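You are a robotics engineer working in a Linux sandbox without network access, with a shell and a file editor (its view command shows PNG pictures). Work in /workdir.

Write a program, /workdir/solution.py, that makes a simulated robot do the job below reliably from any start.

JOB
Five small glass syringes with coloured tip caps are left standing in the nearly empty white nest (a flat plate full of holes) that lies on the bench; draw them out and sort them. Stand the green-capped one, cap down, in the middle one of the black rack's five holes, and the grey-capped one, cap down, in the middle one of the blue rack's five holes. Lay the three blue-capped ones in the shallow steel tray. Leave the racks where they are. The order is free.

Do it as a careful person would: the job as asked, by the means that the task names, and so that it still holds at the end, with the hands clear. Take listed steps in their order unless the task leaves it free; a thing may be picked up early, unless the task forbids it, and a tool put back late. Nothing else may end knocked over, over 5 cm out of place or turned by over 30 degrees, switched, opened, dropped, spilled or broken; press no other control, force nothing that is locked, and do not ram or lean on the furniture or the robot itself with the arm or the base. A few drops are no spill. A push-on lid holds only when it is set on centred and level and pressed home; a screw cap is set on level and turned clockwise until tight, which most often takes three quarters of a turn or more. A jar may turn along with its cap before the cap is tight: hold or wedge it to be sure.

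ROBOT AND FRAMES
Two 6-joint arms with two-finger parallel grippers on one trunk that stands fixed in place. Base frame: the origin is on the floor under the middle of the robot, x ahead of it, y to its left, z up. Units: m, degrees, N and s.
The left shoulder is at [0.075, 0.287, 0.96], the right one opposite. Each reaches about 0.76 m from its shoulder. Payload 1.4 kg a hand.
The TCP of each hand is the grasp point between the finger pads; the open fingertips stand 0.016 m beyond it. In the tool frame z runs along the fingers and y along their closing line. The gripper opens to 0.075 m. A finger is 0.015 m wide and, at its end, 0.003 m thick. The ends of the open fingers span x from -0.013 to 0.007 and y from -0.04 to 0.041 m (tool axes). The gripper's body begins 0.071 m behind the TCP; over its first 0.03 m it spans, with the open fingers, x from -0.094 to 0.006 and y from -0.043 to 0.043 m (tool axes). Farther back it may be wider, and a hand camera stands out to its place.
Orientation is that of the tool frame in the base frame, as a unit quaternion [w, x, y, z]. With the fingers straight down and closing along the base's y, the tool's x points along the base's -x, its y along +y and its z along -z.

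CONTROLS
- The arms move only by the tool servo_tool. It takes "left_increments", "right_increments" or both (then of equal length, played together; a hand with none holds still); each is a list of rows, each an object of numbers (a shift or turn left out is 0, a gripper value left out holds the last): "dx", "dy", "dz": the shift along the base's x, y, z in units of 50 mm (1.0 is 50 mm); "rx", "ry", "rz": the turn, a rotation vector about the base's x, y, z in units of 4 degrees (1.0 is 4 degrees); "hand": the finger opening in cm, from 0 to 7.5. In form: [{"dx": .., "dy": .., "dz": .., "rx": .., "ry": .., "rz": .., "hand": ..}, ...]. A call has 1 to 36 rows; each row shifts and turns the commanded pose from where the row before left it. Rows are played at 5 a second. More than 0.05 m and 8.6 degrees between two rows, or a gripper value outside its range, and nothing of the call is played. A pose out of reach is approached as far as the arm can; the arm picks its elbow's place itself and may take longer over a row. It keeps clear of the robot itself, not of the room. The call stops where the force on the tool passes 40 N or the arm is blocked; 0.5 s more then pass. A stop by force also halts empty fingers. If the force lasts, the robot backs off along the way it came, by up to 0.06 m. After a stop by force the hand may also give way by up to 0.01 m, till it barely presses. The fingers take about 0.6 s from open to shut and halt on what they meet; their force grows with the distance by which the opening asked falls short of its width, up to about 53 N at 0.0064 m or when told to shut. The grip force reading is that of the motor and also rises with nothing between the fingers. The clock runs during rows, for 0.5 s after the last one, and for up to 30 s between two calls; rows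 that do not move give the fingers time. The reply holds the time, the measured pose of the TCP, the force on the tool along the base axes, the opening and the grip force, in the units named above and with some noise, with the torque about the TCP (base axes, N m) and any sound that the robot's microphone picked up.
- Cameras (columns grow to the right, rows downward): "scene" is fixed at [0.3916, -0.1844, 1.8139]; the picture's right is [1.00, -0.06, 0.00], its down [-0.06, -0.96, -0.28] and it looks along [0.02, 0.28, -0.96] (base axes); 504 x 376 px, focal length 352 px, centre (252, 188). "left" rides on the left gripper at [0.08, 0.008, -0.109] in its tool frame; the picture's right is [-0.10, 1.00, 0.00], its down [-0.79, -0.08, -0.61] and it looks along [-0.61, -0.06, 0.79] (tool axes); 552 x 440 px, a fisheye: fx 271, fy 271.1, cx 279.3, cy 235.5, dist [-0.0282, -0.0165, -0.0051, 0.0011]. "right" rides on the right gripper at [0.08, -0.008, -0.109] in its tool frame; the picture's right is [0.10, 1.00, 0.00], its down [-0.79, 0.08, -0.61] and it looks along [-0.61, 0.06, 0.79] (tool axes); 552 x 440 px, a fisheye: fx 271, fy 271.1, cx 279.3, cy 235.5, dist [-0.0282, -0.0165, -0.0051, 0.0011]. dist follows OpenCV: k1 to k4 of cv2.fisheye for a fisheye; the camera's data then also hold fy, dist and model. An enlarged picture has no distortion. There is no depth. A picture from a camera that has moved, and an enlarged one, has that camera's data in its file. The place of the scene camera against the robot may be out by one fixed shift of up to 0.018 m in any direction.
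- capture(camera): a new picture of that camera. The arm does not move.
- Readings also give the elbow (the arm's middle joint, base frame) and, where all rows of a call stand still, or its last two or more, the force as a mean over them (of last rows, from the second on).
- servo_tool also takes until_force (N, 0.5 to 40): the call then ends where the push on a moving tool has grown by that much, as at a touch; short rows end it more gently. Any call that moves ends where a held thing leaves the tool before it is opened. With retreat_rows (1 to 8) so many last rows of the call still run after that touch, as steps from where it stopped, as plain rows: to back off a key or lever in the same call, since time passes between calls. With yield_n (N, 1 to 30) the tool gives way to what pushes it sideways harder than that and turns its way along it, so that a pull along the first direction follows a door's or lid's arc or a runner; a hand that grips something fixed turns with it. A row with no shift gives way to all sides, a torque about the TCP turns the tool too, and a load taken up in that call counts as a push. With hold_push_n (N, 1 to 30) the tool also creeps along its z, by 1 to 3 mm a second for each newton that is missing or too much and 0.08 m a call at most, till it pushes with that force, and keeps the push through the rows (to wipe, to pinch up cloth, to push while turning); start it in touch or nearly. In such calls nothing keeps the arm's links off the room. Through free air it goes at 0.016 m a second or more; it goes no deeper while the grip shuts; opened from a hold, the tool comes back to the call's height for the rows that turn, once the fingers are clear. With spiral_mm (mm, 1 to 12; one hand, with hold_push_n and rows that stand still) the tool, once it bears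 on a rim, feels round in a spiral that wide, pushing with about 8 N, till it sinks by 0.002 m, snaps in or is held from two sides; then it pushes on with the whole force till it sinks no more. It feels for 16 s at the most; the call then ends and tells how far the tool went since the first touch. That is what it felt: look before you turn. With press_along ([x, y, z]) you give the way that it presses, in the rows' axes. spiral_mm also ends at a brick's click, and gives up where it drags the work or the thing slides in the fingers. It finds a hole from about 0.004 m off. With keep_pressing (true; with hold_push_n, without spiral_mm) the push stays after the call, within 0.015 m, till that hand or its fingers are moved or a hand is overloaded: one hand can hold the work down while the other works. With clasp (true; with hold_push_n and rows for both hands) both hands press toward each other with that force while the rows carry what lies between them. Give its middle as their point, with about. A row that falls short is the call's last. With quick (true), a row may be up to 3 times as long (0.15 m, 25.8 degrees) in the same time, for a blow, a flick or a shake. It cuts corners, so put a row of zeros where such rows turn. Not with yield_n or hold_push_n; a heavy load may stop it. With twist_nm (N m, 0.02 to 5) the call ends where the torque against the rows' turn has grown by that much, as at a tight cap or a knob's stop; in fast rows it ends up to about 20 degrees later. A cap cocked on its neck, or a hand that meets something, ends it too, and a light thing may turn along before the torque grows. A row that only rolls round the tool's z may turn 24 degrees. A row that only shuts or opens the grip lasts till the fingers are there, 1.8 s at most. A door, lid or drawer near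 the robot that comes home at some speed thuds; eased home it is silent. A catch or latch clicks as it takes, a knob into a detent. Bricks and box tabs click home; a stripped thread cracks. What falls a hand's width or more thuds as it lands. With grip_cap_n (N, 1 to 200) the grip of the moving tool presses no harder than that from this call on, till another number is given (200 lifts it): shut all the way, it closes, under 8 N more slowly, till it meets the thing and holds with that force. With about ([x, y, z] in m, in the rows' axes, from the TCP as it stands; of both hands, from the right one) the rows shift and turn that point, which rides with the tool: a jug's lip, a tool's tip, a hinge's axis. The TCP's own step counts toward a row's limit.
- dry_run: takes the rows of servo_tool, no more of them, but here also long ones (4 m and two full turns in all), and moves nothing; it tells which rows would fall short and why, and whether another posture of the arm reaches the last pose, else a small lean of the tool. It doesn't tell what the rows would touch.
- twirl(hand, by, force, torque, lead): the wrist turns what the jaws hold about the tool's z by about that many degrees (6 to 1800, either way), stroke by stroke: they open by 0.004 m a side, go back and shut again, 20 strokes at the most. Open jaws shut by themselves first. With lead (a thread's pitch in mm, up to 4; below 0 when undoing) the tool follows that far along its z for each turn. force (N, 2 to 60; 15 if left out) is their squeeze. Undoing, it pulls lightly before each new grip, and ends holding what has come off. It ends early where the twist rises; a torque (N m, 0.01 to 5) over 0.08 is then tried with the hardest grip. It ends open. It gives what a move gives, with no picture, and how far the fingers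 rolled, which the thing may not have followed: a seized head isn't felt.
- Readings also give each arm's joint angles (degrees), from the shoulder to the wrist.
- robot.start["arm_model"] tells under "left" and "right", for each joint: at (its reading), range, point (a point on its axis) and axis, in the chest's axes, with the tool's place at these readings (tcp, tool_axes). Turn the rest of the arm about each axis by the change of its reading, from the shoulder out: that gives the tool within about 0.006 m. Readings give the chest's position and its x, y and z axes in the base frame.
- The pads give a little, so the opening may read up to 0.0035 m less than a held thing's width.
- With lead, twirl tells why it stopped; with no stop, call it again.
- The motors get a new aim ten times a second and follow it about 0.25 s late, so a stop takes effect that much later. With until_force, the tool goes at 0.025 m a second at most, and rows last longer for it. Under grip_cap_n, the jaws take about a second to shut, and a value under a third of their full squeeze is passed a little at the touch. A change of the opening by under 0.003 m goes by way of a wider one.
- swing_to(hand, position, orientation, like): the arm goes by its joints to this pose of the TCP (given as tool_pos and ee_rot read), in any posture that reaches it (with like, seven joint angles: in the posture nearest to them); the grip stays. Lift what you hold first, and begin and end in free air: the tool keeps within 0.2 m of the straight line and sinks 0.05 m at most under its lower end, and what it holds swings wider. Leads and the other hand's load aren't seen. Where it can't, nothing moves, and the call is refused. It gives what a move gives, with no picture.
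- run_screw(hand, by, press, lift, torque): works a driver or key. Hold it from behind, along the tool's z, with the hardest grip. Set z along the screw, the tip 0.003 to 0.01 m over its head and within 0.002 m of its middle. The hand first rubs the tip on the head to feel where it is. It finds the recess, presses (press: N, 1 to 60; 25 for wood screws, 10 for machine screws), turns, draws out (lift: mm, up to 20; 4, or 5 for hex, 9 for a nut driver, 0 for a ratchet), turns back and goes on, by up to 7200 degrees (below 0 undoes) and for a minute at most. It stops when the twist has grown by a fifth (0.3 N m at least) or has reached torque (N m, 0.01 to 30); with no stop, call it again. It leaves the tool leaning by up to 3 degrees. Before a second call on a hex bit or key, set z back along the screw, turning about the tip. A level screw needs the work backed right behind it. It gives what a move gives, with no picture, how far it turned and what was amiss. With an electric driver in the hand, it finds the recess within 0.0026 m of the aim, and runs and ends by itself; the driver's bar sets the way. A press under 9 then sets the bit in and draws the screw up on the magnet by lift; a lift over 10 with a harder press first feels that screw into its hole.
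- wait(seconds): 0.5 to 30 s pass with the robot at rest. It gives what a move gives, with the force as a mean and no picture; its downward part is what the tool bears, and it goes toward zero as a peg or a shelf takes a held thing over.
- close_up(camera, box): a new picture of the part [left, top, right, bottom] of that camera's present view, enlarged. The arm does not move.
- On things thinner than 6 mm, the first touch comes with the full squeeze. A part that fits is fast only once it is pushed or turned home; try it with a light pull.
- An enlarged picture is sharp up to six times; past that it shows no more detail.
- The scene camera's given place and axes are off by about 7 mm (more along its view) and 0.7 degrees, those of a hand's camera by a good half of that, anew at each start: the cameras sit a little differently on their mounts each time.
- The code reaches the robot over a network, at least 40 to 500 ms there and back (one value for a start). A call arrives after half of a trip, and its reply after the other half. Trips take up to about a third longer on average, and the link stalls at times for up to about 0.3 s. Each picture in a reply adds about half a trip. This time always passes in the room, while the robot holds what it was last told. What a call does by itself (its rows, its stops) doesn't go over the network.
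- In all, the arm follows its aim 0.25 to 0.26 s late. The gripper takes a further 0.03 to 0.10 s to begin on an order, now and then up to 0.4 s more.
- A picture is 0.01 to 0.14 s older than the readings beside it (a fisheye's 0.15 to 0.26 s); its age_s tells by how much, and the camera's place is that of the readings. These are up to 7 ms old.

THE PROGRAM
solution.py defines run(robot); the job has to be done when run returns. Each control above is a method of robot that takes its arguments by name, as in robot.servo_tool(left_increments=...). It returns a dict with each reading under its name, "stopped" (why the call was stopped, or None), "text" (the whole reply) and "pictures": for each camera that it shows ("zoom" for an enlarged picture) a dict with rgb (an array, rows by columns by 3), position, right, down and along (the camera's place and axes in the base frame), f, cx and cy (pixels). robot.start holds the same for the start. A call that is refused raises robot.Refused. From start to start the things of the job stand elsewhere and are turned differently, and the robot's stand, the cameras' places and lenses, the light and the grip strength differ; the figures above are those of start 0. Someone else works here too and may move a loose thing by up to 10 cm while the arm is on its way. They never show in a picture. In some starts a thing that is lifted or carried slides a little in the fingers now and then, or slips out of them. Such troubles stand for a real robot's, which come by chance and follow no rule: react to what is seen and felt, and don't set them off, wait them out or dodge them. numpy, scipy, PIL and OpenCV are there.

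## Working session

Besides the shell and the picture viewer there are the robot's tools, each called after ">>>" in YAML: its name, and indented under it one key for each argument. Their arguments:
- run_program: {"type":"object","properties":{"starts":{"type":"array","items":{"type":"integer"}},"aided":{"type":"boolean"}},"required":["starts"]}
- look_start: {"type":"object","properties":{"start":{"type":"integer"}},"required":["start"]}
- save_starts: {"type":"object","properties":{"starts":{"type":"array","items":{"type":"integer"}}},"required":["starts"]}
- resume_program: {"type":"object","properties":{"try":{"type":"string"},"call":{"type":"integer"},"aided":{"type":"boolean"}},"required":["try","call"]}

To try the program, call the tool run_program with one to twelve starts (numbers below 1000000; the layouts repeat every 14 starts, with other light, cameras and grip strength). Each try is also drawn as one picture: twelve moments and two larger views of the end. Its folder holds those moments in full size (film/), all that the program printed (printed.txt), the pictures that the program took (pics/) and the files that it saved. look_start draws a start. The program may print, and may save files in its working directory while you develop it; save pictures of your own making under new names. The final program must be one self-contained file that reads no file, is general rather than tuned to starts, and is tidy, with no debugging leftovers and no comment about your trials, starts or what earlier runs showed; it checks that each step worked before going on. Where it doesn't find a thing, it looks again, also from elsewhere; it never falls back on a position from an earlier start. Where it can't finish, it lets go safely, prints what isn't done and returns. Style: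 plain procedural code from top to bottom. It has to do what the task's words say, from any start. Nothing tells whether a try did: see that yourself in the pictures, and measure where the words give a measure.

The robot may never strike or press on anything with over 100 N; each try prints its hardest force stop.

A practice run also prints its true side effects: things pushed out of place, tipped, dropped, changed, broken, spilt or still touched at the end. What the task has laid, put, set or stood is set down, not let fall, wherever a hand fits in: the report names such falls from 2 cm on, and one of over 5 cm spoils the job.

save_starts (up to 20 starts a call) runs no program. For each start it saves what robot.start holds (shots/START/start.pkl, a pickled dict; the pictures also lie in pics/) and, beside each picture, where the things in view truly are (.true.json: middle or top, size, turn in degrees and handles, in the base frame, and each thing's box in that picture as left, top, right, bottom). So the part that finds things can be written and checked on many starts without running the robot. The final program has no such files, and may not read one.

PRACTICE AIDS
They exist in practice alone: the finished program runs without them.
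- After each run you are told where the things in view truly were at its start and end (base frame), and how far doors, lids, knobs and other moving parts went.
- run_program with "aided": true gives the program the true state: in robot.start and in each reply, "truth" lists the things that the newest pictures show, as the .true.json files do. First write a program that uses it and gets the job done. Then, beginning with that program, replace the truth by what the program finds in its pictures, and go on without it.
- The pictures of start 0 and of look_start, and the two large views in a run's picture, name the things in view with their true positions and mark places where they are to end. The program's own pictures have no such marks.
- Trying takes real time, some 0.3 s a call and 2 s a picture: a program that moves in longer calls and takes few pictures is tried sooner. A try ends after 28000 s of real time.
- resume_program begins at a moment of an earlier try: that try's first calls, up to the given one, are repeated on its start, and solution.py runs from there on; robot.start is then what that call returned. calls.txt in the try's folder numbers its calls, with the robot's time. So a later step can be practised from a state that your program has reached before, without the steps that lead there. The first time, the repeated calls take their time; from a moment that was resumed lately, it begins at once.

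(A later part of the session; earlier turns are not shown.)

```bash
cd /workdir; cat dev/b.sh; wc dev/p?.py dev/dbg.py; cat dev/p1.py
```

```text
#!/bin/bash
cd /workdir; cat dev/p1.py dev/p2.py dev/p3.py dev/p4.py "$@" > solution.py; python -c "import ast;ast.parse(open('solution.py').read())"
  117   722  5133 dev/p1.py
  326  2149 16518 dev/p2.py
  211  1304 10788 dev/p3.py
  313  1804 15138 dev/p4.py
   43   165  2906 dev/dbg.py
 1010  6144 50483 total
"""Draw five syringes out of the nest and sort them into two racks and a tray.

The scene camera gives rough places. Everything close up is steered by the hand's own
camera, because the arm's readings are off by more than the holes allow.

Poses are 4 x 4 matrices. A thing's frame has its origin on the bench under its middle.
"""
import cv2
import numpy as np
from numpy.linalg import inv, norm
from scipy import ndimage
from scipy.optimize import least_squares
from scipy.spatial.transform import Rotation

BENCH = 0.8
WORK_AREA = ((0.22, -0.56), (0.80, 0.52))
JOBS = (("green", "black rack", 1), ("grey", "blue rack", 1), ("blue", "tray", 3))

# Nest: ten staggered rows of ten rings.
RING_PITCH, ROW_PITCH, RING_TOP, RING_INNER, RING_OUTER = 0.0195, 0.0172, 0.017, 0.0057, 0.0079
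LATTICE = np.array([i - 4.25 - j % 2 / 2 + 1j * (j - 4.5) * 0.75 ** 0.5 for j in range(10) for i in range(10)])
HOLES = np.c_[LATTICE.real * RING_PITCH, LATTICE.imag * ROW_PITCH / 0.75 ** 0.5, np.full(100, RING_TOP)]

# Rack: a clear block between two end posts on a base, with a numbered label at each hole.
RACK_TOP, RACK_FLOOR, RACK_BEVEL = 0.035, 0.005, 0.0013
RACK_BOXES = np.array([[[-0.07, -0.024, 0.0035], [-0.059, 0.024, RACK_TOP]],
                       [[0.059, -0.024, 0.0035], [0.07, 0.024, RACK_TOP]],
                       [[-0.07, -0.024, -0.001], [0.07, 0.024, 0.0055]]])
LABELS = np.array([[(k - 2) * 0.025, -0.016, RACK_TOP] for k in range(5)])
DIGIT_STROKES_MM = (
    ((-1.8, 1.5), (-0.1, 2.55), (-0.1, -2.4), (-1.8, -2.4), (1.5, -2.4)),
    ((-2, 1.7), (-1.3, 2.5), (-0.2, 2.65), (0.8, 2.2), (1, 1.2), (0.2, 0.1), (-1.3, -1), (-2, -2.25), (1.3, -2.25)),
    ((-1.85, 2.1), (-0.35, 2.7), (1.1, 2), (1, 0.9), (-0.45, 0.2), (1.2, -0.5), (1.3, -1.6), (-0.25, -2.35),
     (-1.95, -1.4)),
    ((0.7, -2.35), (0.7, 2.55), (-2, -1.1), (1.65, -1.1)),
    ((1, 2.5), (-1.6, 2.5), (-1.8, 0.3), (-0.2, 0.7), (1, -0.1), (1.1, -1.3), (-0.3, -2.2), (-1.9, -1.4)))

TRAY_HALF, TRAY_TOP, TRAY_FLOOR = np.array([0.085, 0.055]), 0.018, 0.0015

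# Syringe, measured from the tip of its cap.
CAP_END, CAP_RADIUS, CAP_COLLAR, CAP_GROOVE, CAP_LENGTH = 0.004, 0.0046, 0.0048, 0.0123, 0.022
FLANGE_RADIUS, FLANGE_AT = 0.0085, 0.063

# Arm: links, joint ranges, and how far each joint lags behind its command through friction.
SIDE = {"left": 1, "right": -1}
SHOULDER_OUT, UPPER_ARM, FOREARM, WRIST, TCP = 0.02, 0.264, (0.245, 0, 0.06), 0.074, (0.044, 0, 0.1663)
STRAIGHT_ELBOW = np.arctan2(FOREARM[2], FOREARM[0])
JOINT_LOW = np.r_[np.radians([-148, -88]), STRAIGHT_ELBOW + 0.15, np.radians([-88, -88, -118])]
JOINT_HIGH = np.radians([148, 118, 175, 88, 88, 118])
FRICTION_LAG = np.radians([0.19, 0.75, 0.38, 0.18, 0.22, 0.25])
OFFSET_SPREAD = np.radians([0.7, 0.7, 0.7, 2, 2, 2])

# Hand, in the tool's frame: the corner of a fingertip beyond the opening, and where a flange is held.
FINGERTIP, GRIP = (0.006, 0.0013, 0.0155), np.array([-0.004, 0, -0.001])
PICK_OPENING, GRIP_FORCE, CARRY_HEIGHT = 0.026, 15, 0.082

arms = {}
places = {}


# ---------------------------------------------------------------- geometry

def frame(position=(0, 0, 0), rotation=(0, 0, 0)):
    pose = np.eye(4)
    pose[:3, :3] = cv2.Rodrigues(np.array(rotation, float))[0]
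    pose[:3, 3] = position
    return pose


def on_bench(x, y, yaw):
    return frame((x, y, BENCH), (0, 0, yaw))


def yaw_of(pose):
    return np.arctan2(pose[1, 0], pose[0, 0])


def turn_of(pose):
    return Rotation.from_matrix(pose[:3, :3]).as_rotvec()


def apply(pose, points):
    return np.asarray(points) @ pose[:3, :3].T + pose[:3, 3]


def unit(vectors):
    return vectors / (norm(vectors, axis=-1, keepdims=True) + 1e-12)


def nudge(change, pivot):
    """The motion that shifts by change[:3] and turns by change[3:] about a pivot."""
    return frame(change[:3] + pivot, change[3:]) @ frame(-np.asarray(pivot))


def tool_pose(hand, q):
    return (frame(arms[hand]["base"], (0, 0, q[0])) @ frame((SHOULDER_OUT, 0, 0), (0, q[1], 0))
            @ frame((0, 0, UPPER_ARM), (0, q[2] - np.pi / 2, 0)) @ frame(FOREARM, (0, q[3], 0))
            @ frame((WRIST, 0, 0), (0, 0, q[4])) @ frame(rotation=(q[5], 0, 0))
            @ frame(rotation=(0, np.pi / 2, 0)) @ frame(TCP))


def joints_for(hand, pose):
    """Joint angles for a tool pose. Beyond its reach, the arm comes out stretched."""
    wrist = apply(pose, -np.array(TCP)) - arms[hand]["base"]
    azimuth = np.arctan2(wrist[1], wrist[0])
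    m = frame(rotation=(0, 0, -azimuth)) @ pose @ frame(rotation=(0, -np.pi / 2, 0))
    pitch = np.arctan2(-m[2, 0], m[0, 0])
    out = norm(wrist[:2]) - SHOULDER_OUT - WRIST * np.cos(pitch)
    up = wrist[2] + WRIST * np.sin(pitch)
    fore = norm(FOREARM)
    bend = np.arccos(np.clip((out ** 2 + up ** 2 - UPPER_ARM ** 2 - fore ** 2) / (2 * UPPER_ARM * fore), -1, 1))
    shoulder = np.arctan2(out, up) - np.arctan2(fore * np.sin(bend), UPPER_ARM + fore * np.cos(bend))
    elbow = bend + STRAIGHT_ELBOW
    return np.array([azimuth, shoulder, elbow, pitch - shoulder - elbow + np.pi / 2,
                     np.arcsin(np.clip(m[1, 0], -1, 1)), np.arctan2(-m[1, 2], m[1, 1])])
```

```bash
cd /workdir; cat dev/p2.py
```

```text
# ---------------------------------------------------------------- pictures
# A view is a picture with the camera's pose in the frame that is being worked in.

def camera_pose(picture):
    axes = np.array([picture["right"], picture["down"], picture["along"]]).T
    return frame(picture["position"], turn_of(axes))


def moved(view, motion):
    return dict(view, pose=motion @ view["pose"])


def fisheye_factor(view, angle):
    return np.polyval([*view["dist"][::-1], 1], angle ** 2)


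def project(view, points):
    d = (np.asarray(points) - view["pose"][:3, 3]) @ view["pose"][:3, :3]
    scale = 1 / np.maximum(d[..., 2:], 1e-4)
    if view.get("model") == "fisheye":
        off_axis = norm(d[..., :2], axis=-1, keepdims=True) + 1e-12
        angle = np.minimum(np.arctan2(off_axis, d[..., 2:]), 1.5)
        scale = angle * fisheye_factor(view, angle) / off_axis
    return view["f"] * scale * d[..., :2] + (view["cx"] - 0.5, view["cy"] - 0.5)


def inside(view, pixels):
    return ((pixels > 1) & (pixels < np.array(view["rgb"].shape[1::-1]) - 2)).all(-1)


def sample(image, pixels):
    pixels = np.clip(pixels, -9, 9999).astype(np.float32)
    return cv2.remap(image, pixels[..., 0], pixels[..., 1], cv2.INTER_LINEAR, borderMode=cv2.BORDER_REPLICATE)


def brightness(view):
    return view["rgb"].mean(2, dtype=np.float32)


def level_grid(low, high, height, step):
    x, y = np.meshgrid(np.arange(low[0], high[0], step), np.arange(low[1], high[1], step))
    return np.dstack([x, y, np.full_like(x, height)])


def vertex(before, peak, after):
    """Where a parabola through three samples peaks, counted from the middle one."""
    return np.clip((after - before) / (2 * (2 * peak - before - after) + 1e-9), -1, 1)


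def refine(view, errors, pivot, tolerance):
    """Move the view's camera so that errors(view), in pixels, become least."""
    leeway = np.array([0.05, 0.05, 0.005, 0.01, 0.01, 0.3])
    fit = least_squares(lambda x: np.r_[errors(moved(view, nudge(x, pivot))), x / leeway], np.zeros(6),
                        loss="cauchy", f_scale=tolerance, x_scale=[1e-3] * 3 + [1e-2] * 3)
    return moved(view, nudge(fit.x, pivot))


def match_points(view, points, pixels, tolerance):
    return refine(view, lambda trial: (project(trial, points) - pixels).ravel(), points.mean(0), tolerance)


def best_places(grid, layers, count):
    """Slide and turn masks over maps of the bench: the best (score, place) pairs.

    Each layer is a map, a weight, and a function of |x| and |y| in the thing's frame that gives its mask.
    """
    step = grid[0, 1, 0] - grid[0, 0, 0]
    y, x = np.mgrid[-int(0.11 / step):int(0.11 / step) + 1, -int(0.11 / step):int(0.11 / step) + 1] * step
    yaws, scores = np.radians(np.arange(0, 180, 5)), []
    for yaw in yaws:
        along, across = abs(x * np.cos(yaw) + y * np.sin(yaw)), abs(y * np.cos(yaw) - x * np.sin(yaw))
        masks = [(image, weight, mask(along, across)) for image, weight, mask in layers]
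        scores.append(sum(cv2.filter2D(image, -1, np.float32(weight * mask / mask.sum()), borderType=cv2.BORDER_CONSTANT)
                          for image, weight, mask in masks))
    best, turn = np.max(scores, 0), np.argmax(scores, 0)
    peaks = zip(*np.nonzero(best == ndimage.maximum_filter(best, int(0.05 / step))))
    return [(best[at], on_bench(*grid[at][:2], yaws[turn[at]]))
            for at in sorted(peaks, key=lambda at: -best[at])[:count]]


# ---------------------------------------------------------------- the nest

def ring_map(view, grid, softness):
    """How much each point of a level grid looks like the middle of a bright ring."""
    step, pixels = grid[0, 1, 0] - grid[0, 0, 0], project(view, grid)
    top = cv2.GaussianBlur(np.log(sample(brightness(view), pixels) + 20), (0, 0), 0.8)
    slope_x, slope_y = (cv2.Sobel(top, cv2.CV_32F, k, 1 - k) / (8000 * step) for k in (1, 0))
    strength = np.hypot(slope_x, slope_y) + 0.08
    y, x = np.mgrid[-int(0.011 / step):int(0.011 / step) + 1, -int(0.011 / step):int(0.011 / step) + 1] * step
    radius = np.hypot(x, y) + 1e-9
    weight = (np.exp(-0.5 * ((radius - RING_INNER) / softness) ** 2)
              - np.exp(-0.5 * ((radius - RING_OUTER) / softness) ** 2))
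    weight /= abs(weight).sum() * radius
    score = cv2.filter2D(slope_x / strength, -1, weight * x) + cv2.filter2D(slope_y / strength, -1, weight * y)
    return score * ndimage.binary_erosion(inside(view, pixels), np.ones((3, 3)), int(0.008 / step))


def find_rings(view, reach, step, softness, least):
    """Middles of the rings near the view's origin, the clearest first."""
    grid = level_grid((-reach, -reach), (reach, reach), RING_TOP, step)
    s = ring_map(view, grid, softness)
    v, u = np.nonzero((s == ndimage.maximum_filter(s, int(0.022 / step))) & (s > least))
    fine = np.c_[vertex(s[v, u - 1], s[v, u], s[v, u + 1]), vertex(s[v - 1, u], s[v, u], s[v + 1, u]), 0 * u]
    return (grid[v, u] + fine * step)[np.argsort(-s[v, u])]


def grow_lattice(rings):
    """Grow a hexagonal lattice through the rings: those on it, and their places on it as complex numbers."""
    cell = np.array([[1, 0], [0.5, 0.75 ** 0.5]])
    flat, best = rings[:, :2] / RING_PITCH, (rings[:0], rings[:0])
    for seed in flat[:12]:
        offsets = (flat - seed) @ (1, 1j)
        heading = np.angle((offsets[abs(abs(offsets) - 1) < 0.3] ** 6).sum()) / 6
        offsets = offsets * np.exp(-1j * heading)
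        steps = np.c_[offsets.real, offsets.imag] @ inv(cell)
        for radius in (1.3, 2.2, 3.2, 4.6, 6.2, 8.2, 12, 12):
            whole = np.round(steps)
            on = (norm((steps - whole) @ cell, axis=1) < (0.3 if radius < 2 else 0.17))
            on &= norm(whole @ cell, axis=1) < radius
            if on.sum() < 6:
                break
            terms = np.c_[flat, np.ones(len(flat))]
            warp = cv2.findHomography(flat[on], whole[on])[0] if radius > 3 else None
            if warp is None:
                steps = terms @ np.linalg.lstsq(terms[on], whole[on], rcond=None)[0]
            else:
                steps = cv2.perspectiveTransform(flat[None], warp)[0]
        if on.sum() > len(best[0]):
            best = rings[on], whole[on] @ cell @ (1, 1j)
    return best


def track_nest(view):
    """Fit a view that is already within a few millimetres to the nest's rings; None if they don't match."""
    for gate in (0.007, 0.003, 0.002):
        rings = find_rings(view, 0.11, 0.0005, 0.0005, 0.2)
        gaps = norm(rings[:, None] - HOLES, axis=2)
        near = gaps.min(1) < gate
        if near.sum() < max(12, 0.6 * len(rings)):
            return None
        view = match_points(view, HOLES[gaps.argmin(1)[near]], project(view, rings[near]), 1)
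    return view


def find_nest(view):
    """Find the whole nest near the view's origin: the view in the nest's frame, or None."""
    rings, lattice = grow_lattice(find_rings(view, 0.22, 0.0007, 0.0008, 0.15))
    if len(rings) < 55:
        return None
    fits = []
    for sixth in range(3):
        turned = lattice * np.exp(1j * sixth * np.pi / 3)
        turned -= turned[abs(turned - turned.mean()).argmin()]
        for middle in LATTICE:
            found, hole = np.nonzero(abs(turned[:, None] + middle - LATTICE) < 0.1)
            fits.append((HOLES[hole], rings[found]))
    (holes, rings), (rival, _) = sorted(fits, key=lambda fit: -len(fit[0]))[:2]
    if len(holes) < len(rival) + 2:
        return None
    spokes = [(points - points.mean(0)) @ (1, 1j, 0) for points in (holes, rings)]
    yaw = np.angle(np.vdot(*spokes))
    if abs(yaw) > np.pi / 2:
        yaw, holes = yaw + np.pi, holes * (-1, -1, 1)
    place = frame(rings.mean(0), (0, 0, yaw)) @ frame(-holes.mean(0))
    return track_nest(match_points(moved(view, inv(place)), holes, project(view, rings), 3))


def nest_candidates(view):
    """Rough places of plates full of rings on the bench, the nearest to the robot first."""
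    grid = level_grid(*WORK_AREA, BENCH + RING_TOP, 0.002)
    top = np.log(sample(brightness(view), project(view, grid)) + 20)
    dots = cv2.GaussianBlur(top, (0, 0), 1.2) - cv2.GaussianBlur(top, (0, 0), 3)
    grain = np.minimum(abs(np.diff(dots, axis=0, prepend=0)), abs(np.diff(dots, axis=1, prepend=0)))
    density = cv2.blur(np.clip(grain, 0.005, 0.04) - 0.005, (80, 80), borderType=cv2.BORDER_CONSTANT)
    peaks = (density == ndimage.maximum_filter(density, 80)) & (density > 0.6 * density.max())
    return [on_bench(x, y, 0) for x, y, _ in sorted(grid[peaks], key=norm)[:4]]


def cap_signs(view):
    """For each cap colour, how clearly each hole shows it: over 1 means yes, NaN out of sight.

    A grey cap is as grey as an empty hole, but it hides the far side of its bright ring.
    """
    towards = unit((view["pose"][:3, 3] - HOLES) * (1, 1, 0))[:, None]
    across = np.linspace(-0.003, 0.003, 9)[:, None]
    ring = (RING_INNER + RING_OUTER) / 2

    def colour(radius, height):
        points = (HOLES[:, None] + np.cross(towards, (0, 0, 1)) * across + (0, 0, height)
                  + towards * radius * np.sqrt(1 - (across / radius) ** 2))
        pixels = project(view, points)
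        logs = np.log(sample(view["rgb"].astype(np.float32), pixels) + 8).mean(1)
        return np.where(inside(view, pixels).all(1)[:, None], logs, np.nan)

    near = colour(ring, 0)
    red, green, blue = (colour(CAP_RADIUS, 0.002) - np.nanmedian(near, 0)).T
    signs = {"green": (green - np.maximum(red, blue)) / 0.12, "blue": (blue - np.maximum(red, green)) / 0.12}
    broken = (near - colour(-ring, 0)).min(1) / 0.25
    return dict(signs, grey=broken - np.maximum(0, 2 * np.maximum(signs["green"], signs["blue"])))


# ---------------------------------------------------------------- the racks and the tray

def rack_colour(view, name, pixels):
    """How much each pixel looks like the rack's colour, from 0 to 1, against the bench at some pixels."""
    rgb = cv2.GaussianBlur(view["rgb"].astype(np.float32), (0, 0), 0.7) + 8
    shown = inside(view, pixels)
    bench = sample(rgb, pixels)[shown] if shown.any() else rgb.reshape(-1, 3)
    rgb /= np.median(bench[bench.sum(1) >= np.median(bench.sum(1))], 0)
    blue = np.clip((np.log(rgb[..., 2] / rgb[..., 0]) - 0.2) / 0.25, 0, 1)
    return blue if name == "blue rack" else np.clip((0.6 - rgb.max(2)) / 0.2, 0, 1) * (1 - blue)


def rack_candidates(view, name, low, high):
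    """Places where two posts and a base of the rack's colour stand on the bench, the best first."""
    grids = [level_grid(low, high, BENCH + height, 0.003) for height in (RACK_FLOOR, RACK_TOP - 0.003)]
    pixels = [project(view, grid) for grid in grids]
    colour = rack_colour(view, name, pixels[0])
    base, top = (sample(colour, at) * inside(view, at) for at in pixels)
    solid = np.minimum(base, top)
    return best_places(grids[0], [
        (solid, 0.6, lambda x, y: (x > 0.059) & (x < 0.07) & (y < 0.024)),
        (base, 0.4, lambda x, y: (x < 0.07) & (y < 0.024)),
        (solid, -0.7, lambda x, y: (x > 0.073) & (x < 0.085) & (y < 0.03)),
        (solid, -0.7, lambda x, y: (x < 0.075) & (y > 0.027) & (y < 0.039))], 3)


def rack_outline(eye):
    """Points on the outline of the rack's posts and base as seen from eye, and their outward directions."""
    points, outwards = [], []
    for low, high in RACK_BOXES + [[RACK_BEVEL], [-RACK_BEVEL]]:
        for axis in np.eye(3):
            count = int((high - low) @ axis / 0.002)
            for corner in ((-1, -1), (-1, 1), (1, -1), (1, 1)):
                side = np.insert(corner, axis.argmax(), 0)
                start = np.where(side > 0, high, low)
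                edge = start + np.outer(np.arange(1, count + 1) / (count + 1), (high - low) * axis)
                outward = unit(np.cross(axis, edge - eye))
                outward *= np.sign(outward @ side)[:, None]
                points.append(edge + outward * RACK_BEVEL)
                outwards.append(outward)
    points, outwards = np.vstack(points), np.vstack(outwards)
    free = np.ones(len(points), bool)
    for gap in (0.0009, 0.0025):
        crossings = (RACK_BOXES[:, :, None] - eye) / (points + outwards * gap - eye)
        free &= (crossings.min(1).max(2) > crossings.max(1).min(2)).all(0)
    return points[free], outwards[free]


def find_edges(image, pixels, normals, reach):
    """The dark-to-bright edge near each pixel along its normal, and whether there is one."""
    offsets = np.arange(-reach - 1, reach + 1.01, 0.5)
    profile = sample(image, pixels[:, None] + offsets[:, None] * normals[:, None])
    rise, offsets = profile[:, 2:] - profile[:, :-2], offsets[1:-1]
    crest = (rise[:, 1:-1] >= rise[:, :-2]) & (rise[:, 1:-1] >= rise[:, 2:])
    at = (crest * rise[:, 1:-1] * np.exp(-0.5 * (offsets[1:-1] / reach) ** 2)).argmax(1) + 1
    before, peak, after = (rise[np.arange(len(at)), at + k] for k in (-1, 0, 1))
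    shift = offsets[at] + 0.5 * vertex(before, peak, after)
    return pixels + shift[:, None] * normals, (peak > 0.2) & (peak >= before) & (peak >= after)


def find_digits(view, span=14):
    """The labels whose digit is found near its place in the view, and the pixels of those digits."""
    image, step, labels, pixels = brightness(view), 0.0002, [], []
    for label, strokes in zip(LABELS, DIGIT_STROKES_MM):
        glyph = cv2.polylines(np.ones((370, 370), np.float32), [np.int32(np.array(strokes) * 50 + 185)], False, 0, 50)
        glyph = cv2.GaussianBlur(cv2.resize(glyph, (37, 37), interpolation=cv2.INTER_AREA), (0, 0), 1.3)
        half = (18 + span) * step
        patch = sample(image, project(view, level_grid(label - half, label + half + step / 2, label[2], step)))
        s = cv2.matchTemplate(patch, glyph, cv2.TM_CCOEFF_NORMED)
        v, u = np.array(np.unravel_index(s[1:-1, 1:-1].argmax(), (2 * span - 1,) * 2)) + 1
        shift = np.array([u + vertex(*s[v, u - 1:u + 2]) - span, v + vertex(*s[v - 1:v + 2, u]) - span, 0])
        if s[v, u] > 0.75 and inside(view, project(view, label)):
            labels.append(label)
            pixels.append(project(view, label + shift * step))
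    return np.reshape(labels, (-1, 3)), np.reshape(pixels, (-1, 2))


def track_rack(view, reaches=(0.004, 0.0025, 0.0015, 0.001, 0.001)):
    """Fit a view to the rack's outline and digits; None if too little of them matches."""
    image = cv2.GaussianBlur(np.sqrt(view["rgb"][..., 0].astype(np.float32)), (0, 0), 0.8)
    pivot = np.array([0, 0, RACK_TOP])
    for reach in reaches:
        points, outwards = rack_outline(view["pose"][:3, 3])
        pixels = project(view, points)
        normals = unit(project(view, points + 0.001 * outwards) - pixels)
        reach = max(2.5, reach * view["f"] / norm(view["pose"][:3, 3] - pivot))
        edges, found = find_edges(image, pixels, normals, reach)
        weights = found * inside(view, pixels) * np.where(points[:, 2] < 0.002, 0.3, 1)
        labels, digits = find_digits(view)

        def errors(trial):
            return np.r_[((project(trial, points) - edges) * normals).sum(1) * weights,
                         np.tile((project(trial, labels) - digits).ravel(), 6)]

        view = refine(view, errors, pivot, max(0.7, reach / 6))
    matched = (abs(errors(view)[:len(points)]) < 1) & (weights > 0)
    digits_matched = (norm(project(view, labels) - digits, axis=1) < 1.5).sum()
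    view["q"] = matched.mean().round(2), digits_matched
    return view if matched.mean() > 0.4 and digits_matched >= 2 else None


def find_rack(view):
    """Fit a view to a rack that is roughly at its origin, either way round."""
    for yaw in (0, np.pi):
        fitted = track_rack(moved(view, frame(rotation=(0, 0, yaw))), (0.009, 0.006, 0.004, 0.002, 0.001, 0.001))
        if fitted is not None:
            return fitted
    return None


def tray_candidates(view, low, high):
    """Places where the dark band of the tray's wall runs round on the bench, the best first."""
    grid = level_grid(low, high, BENCH + TRAY_TOP / 2, 0.0025)
    pixels = project(view, grid)
    top = cv2.GaussianBlur(np.log(sample(brightness(view), pixels) + 8), (0, 0), 0.8)
    band = cv2.morphologyEx(top, cv2.MORPH_BLACKHAT, cv2.getStructuringElement(cv2.MORPH_ELLIPSE, (17, 17)))
    band = np.clip(band / 0.5, 0, 1) * inside(view, pixels)

    def depth(x, y):
        return np.minimum(TRAY_HALF[0] - x, TRAY_HALF[1] - y)

    return best_places(grid, [(band, 1, lambda x, y: abs(depth(x, y) - 0.004) < 0.003),
                              (band, -1, lambda x, y: abs(depth(x, y) - 0.026) < 0.006)], 1)
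```

```bash
cd /workdir; cat dev/p3.py
```

```text
# ---------------------------------------------------------------- the hand and what it holds

def find_fingertips(view, opening):
    """Where the two dark fingertips should be in the tool's frame, and their pixels."""
    image = cv2.GaussianBlur(brightness(view), (0, 0), 0.7)
    tips = np.array([(FINGERTIP[0], side * (opening / 2 + FINGERTIP[1]), FINGERTIP[2]) for side in (-1, 1)])
    mm, found = view["f"] * 0.001 / norm(tips[0] - view["pose"][:3, 3]), []
    pixels = np.dstack(np.indices(image.shape)[::-1])
    for tip in tips:
        apex, body = project(view, [tip, tip + (0, 0.002 * np.sign(tip[1]), -0.022)])
        near_apex, near_body = norm(pixels - apex, axis=2) < 13 * mm, norm(pixels - body, axis=2) < 7 * mm
        dark = image < 0.7 * np.percentile(image[near_body], 15) + 0.3 * np.percentile(image[near_apex], 70)
        brush = cv2.getStructuringElement(cv2.MORPH_ELLIPSE, (int(1.6 * mm) | 1,) * 2)
        parts = ndimage.label(cv2.morphologyEx(np.uint8(dark), cv2.MORPH_OPEN, brush))[0]
        finger = pixels[(parts == np.bincount(parts[near_body], minlength=2)[1:].argmax() + 1) & near_apex]
        if not len(finger):
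            return None
        lead = finger @ unit(apex - body)
        found.append(finger[lead > lead.max() - mm].mean(0))
    return tips, np.array(found)


def upright_patch(view, middle, up, half_width, half_height, step=0.0002):
    """What the view shows on an upright card through a point, and the card's sideways direction."""
    sideways = unit(np.cross(view["pose"][:3, 3] - middle, up))
    rows, columns = (np.arange(-round(half / step), round(half / step) + 1) * step
                     for half in (half_height, half_width))
    points = middle + rows[:, None, None] * up + columns[:, None] * sideways
    return sample(brightness(view), project(view, points)), sideways


def flange_shift(view, held):
    """How far the flange has moved from where it was gripped, and how well it matched."""
    patch, sideways = upright_patch(view, held["gripped"], held["up"], 0.012, 0.018)
    s = cv2.matchTemplate(patch, held["pattern"], cv2.TM_CCOEFF_NORMED)
    v, u = np.array(np.unravel_index(s[1:-1, 1:-1].argmax(), np.array(s.shape) - 2)) + 1
    shift = (v + vertex(*s[v - 1:v + 2, u]) - s.shape[0] // 2) * held["up"] + (u - s.shape[1] // 2) * sideways
    return shift * 0.0002, s[v, u]


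def cap_outlines(eye, flange, tips):
    """For each trial tip, points on the sides and the end of the cap, and their outward directions."""
    axis = unit(flange - tips)[:, None]
    sideways = unit(np.cross(axis, (eye - tips)[:, None]))
    heights = np.linspace(0.002, CAP_LENGTH - 0.001, 12)[:, None]
    radii = np.where(heights < CAP_GROOVE, CAP_RADIUS, CAP_COLLAR)
    angles = np.linspace(-0.9, 0.9, 9)[:, None]
    rim = np.cos(angles) * np.cross(sideways, axis) + np.sin(angles) * sideways
    outwards = [side * sideways + 0 * heights for side in (-1, 1)] + [rim]
    points = [axis * heights + radii * outward for outward in outwards[:2]] + [CAP_END * rim]
    return tips[:, None] + np.hstack(points), np.hstack(outwards)


def find_tip(view, flange, tip, span):
    """Search round the last known tip for the cap hanging from the flange: its tip, and how clear it is."""
    rgb = cv2.GaussianBlur(np.sqrt(view["rgb"].astype(np.float32)), (0, 0), 0.8)
    eye = view["pose"][:3, 3]
    for reach, count in ((span, int(span / 0.0004) * 2 + 1), (0.0006, 13)):
        sideways = unit(np.cross(flange - tip, eye - tip))
        trials = np.stack(np.meshgrid(*[np.linspace(-reach, reach, count)] * 2), -1).reshape(-1, 2)
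        tips = flange + FLANGE_AT * unit(tip + trials @ [sideways, unit(np.cross(sideways, flange - tip))] - flange)
        points, outwards = cap_outlines(eye, flange, tips)
        within, beyond = (sample(rgb, project(view, points + gap * outwards)) for gap in (-0.0004, 0.0004))
        contrast = norm(beyond - within, axis=2)
        blotches = norm(within - np.median(within, 1, keepdims=True), axis=2)
        scores = (contrast / (contrast + 1.5) - 0.3 * blotches / (blotches + 3)).mean(1)
        tip = tips[scores.argmax()]
    return tip, scores.max()


# ---------------------------------------------------------------- moving and looking

def true_pose(hand):
    return tool_pose(hand, arms[hand]["joints"] + arms[hand]["offsets"])


def read_pose(reply, hand):
    w, x, y, z = reply[hand + "_ee_rot"]
    return frame(reply[hand + "_tool_pos"], Rotation.from_quat([x, y, z, w]).as_rotvec())


def start_arm(robot, hand):
    pose, picture = read_pose(robot.start, hand), robot.start["pictures"][hand]
    mount = inv(pose) @ camera_pose(picture)
    arms[hand] = dict(base=np.array(robot.start["chest position"]) + (0.06, 0.3 * SIDE[hand], 0),
                      command=pose, lens=picture, given_mount=mount, mount=mount, calibrated=False,
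                      opening=robot.start[hand + "_width"], sag=np.zeros(6), offsets=np.zeros(6), held=None)
    arms[hand]["joints"] = joints_for(hand, pose)


def azimuth(hand, point):
    return np.arctan2(*(point - arms[hand]["base"])[1::-1])


def outward(hand, point, swing=0):
    """The level direction from the arm's base to a point."""
    return frame(rotation=(0, 0, azimuth(hand, point) + swing))[:3, 0]


def aim(hand, point, pitch, swing=0, tool_point=(0, 0, 0)):
    """The pose that brings a point of the tool to a place, the fingers leaning outward from straight down."""
    return (frame(point, (0, 0, azimuth(hand, point) + swing)) @ frame(rotation=(0, np.pi - pitch, 0))
            @ frame(-np.asarray(tool_point)))


def shifted(hand, tool_point, point):
    """The present pose, moved with the least turning of the wrist so that a point of the tool comes to a place."""
    now = apply(true_pose(hand), tool_point)
    return frame(point, (0, 0, azimuth(hand, point) - azimuth(hand, now))) @ frame(-now) @ true_pose(hand)


def reachable(hand, pose, spare=0.0):
    q = joints_for(hand, pose)
    return (q[2] > JOINT_LOW[2] + spare and (q - arms[hand]["offsets"] > JOINT_LOW + spare).all()
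            and (q - arms[hand]["offsets"] < JOINT_HIGH - spare).all())


def least_pitch(hand, points, degrees, swing=0, tool_point=(0, 0, 0)):
    """The smallest lean, from so many degrees up, with which the arm reaches all the points with ease."""
    for pitch in np.radians(np.arange(degrees, 68)):
        if all(reachable(hand, aim(hand, point, pitch, swing, tool_point), 0.15) for point in points):
            return pitch
    raise RuntimeError("a place is out of reach")


def play(robot, hand, poses, **options):
    """Command the poses, one a row."""
    arm = arms[hand]
    for first in range(0, len(poses), 36):
        rows = []
        for pose in poses[first:first + 36]:
            shift = (pose[:3, 3] - arm["command"][:3, 3]) / 0.05
            turn = np.degrees(turn_of(pose @ inv(arm["command"]))) / 4
            values = [*shift, *turn, 100 * arm["opening"]]
            rows.append(dict(zip(("dx", "dy", "dz", "rx", "ry", "rz", "hand"), map(float, values))))
            arm["command"] = pose
        reply = robot.servo_tool(**{hand + "_increments": rows}, **options)
        arm["joints"], arm["width"] = joints_for(hand, read_pose(reply, hand)), reply[hand + "_width"]
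        if reply["stopped"] or "out of reach" in reply["text"]:
            arm["command"] = read_pose(reply, hand)
            raise RuntimeError(f"the {hand} arm stopped: {reply['stopped'] or 'out of reach'}")


def move(robot, hand, *goals, straight=True, stride=0.025):
    """Go through the goals, in straight lines or by the joints, leading each joint by its friction's lag."""
    arm, path = arms[hand], [arms[hand]["joints"] + arms[hand]["offsets"]]
    for goal in goals:
        if not reachable(hand, goal, -0.05):
            raise RuntimeError("a place is out of reach")
        first, last, start = path[-1], joints_for(hand, goal), tool_pose(hand, path[-1])
        shift, turn = goal[:3, 3] - start[:3, 3], turn_of(goal @ inv(start))
        steps = int(max(norm(shift) / stride, max(norm(turn), *abs(last - first)) / 0.07)) + 1
        for part in np.arange(1, steps + 1) / steps:
            on_line = nudge(part * np.r_[shift, turn], start[:3, 3]) @ start
            path.append(joints_for(hand, on_line) if straight else first + part * (last - first))
    wanted, way, poses = path[0], np.zeros(6), []
    for q in path[1:]:
        going = abs(q - wanted) > 0.001
        way, wanted = np.where(going, np.sign(q - wanted), way), np.where(going, q, wanted)
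        poses.append(tool_pose(hand, wanted - arm["offsets"] + way * FRICTION_LAG + arm["sag"]))
    play(robot, hand, poses + poses[-1:] * 2)
    arm["sag"] += 0.6 * abs(way) * (wanted - arm["offsets"] - arm["joints"])


def set_opening(robot, hand, opening):
    arms[hand]["opening"] = opening
    play(robot, hand, [arms[hand]["command"]] * 3, grip_cap_n=GRIP_FORCE)


def box_round(view, points):
    """The part of a picture that holds the points."""
    pixels, size = project(view, points), np.array(view["rgb"].shape[1::-1])
    low = np.clip(pixels.min(0) - 4, 0, size - 40)
    return [int(edge) for edge in (*low, *np.clip(pixels.max(0) + 4, low + 39, size - 1))]


def corners(place, half_x, half_y, top):
    return apply(place, [(x, y, z) for x in (-half_x, half_x) for y in (-half_y, half_y) for z in (0, top)])


def look(robot, hand, points=None):
    """A view from a hand, in the base frame: the whole picture, or the part round some points enlarged."""
    arm = arms[hand]
    if points is None:
        picture = robot.capture(camera=hand)["pictures"][hand]
    else:
        box = box_round(dict(arm["lens"], pose=true_pose(hand) @ arm["mount"]), points)
        picture = robot.close_up(camera=hand, box=box)["pictures"]["zoom"]
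    arm["joints"] = joints_for(hand, camera_pose(picture) @ inv(arm["given_mount"]))
    return dict(picture, pose=true_pose(hand) @ arm["mount"])


def adopt(hand, name, view):
    """Make the arm's joint offsets and the thing's place agree with a view fitted to that thing."""
    arm, measured = arms[hand], view["pose"] @ inv(arms[hand]["mount"])
    implied = true_pose(hand) @ inv(measured)
    change = inv(places[name]) @ implied
    unmoved = norm(change[:2, 3]) < 0.035 and abs(yaw_of(change)) < 0.15

    def offsets(x):
        return joints_for(hand, on_bench(*x) @ measured) - arm["joints"]

    def surprise(x):
        gap = inv(places[name]) @ on_bench(*x)
        return np.r_[(offsets(x) - arm["offsets"]) / OFFSET_SPREAD,
                     unmoved * gap[:2, 3] / 0.012, unmoved * yaw_of(gap) / 0.012]

    best = least_squares(surprise, [*implied[:2, 3], yaw_of(implied)], x_scale=0.01).x
    arm["offsets"], places[name] = offsets(best), on_bench(*best)
```

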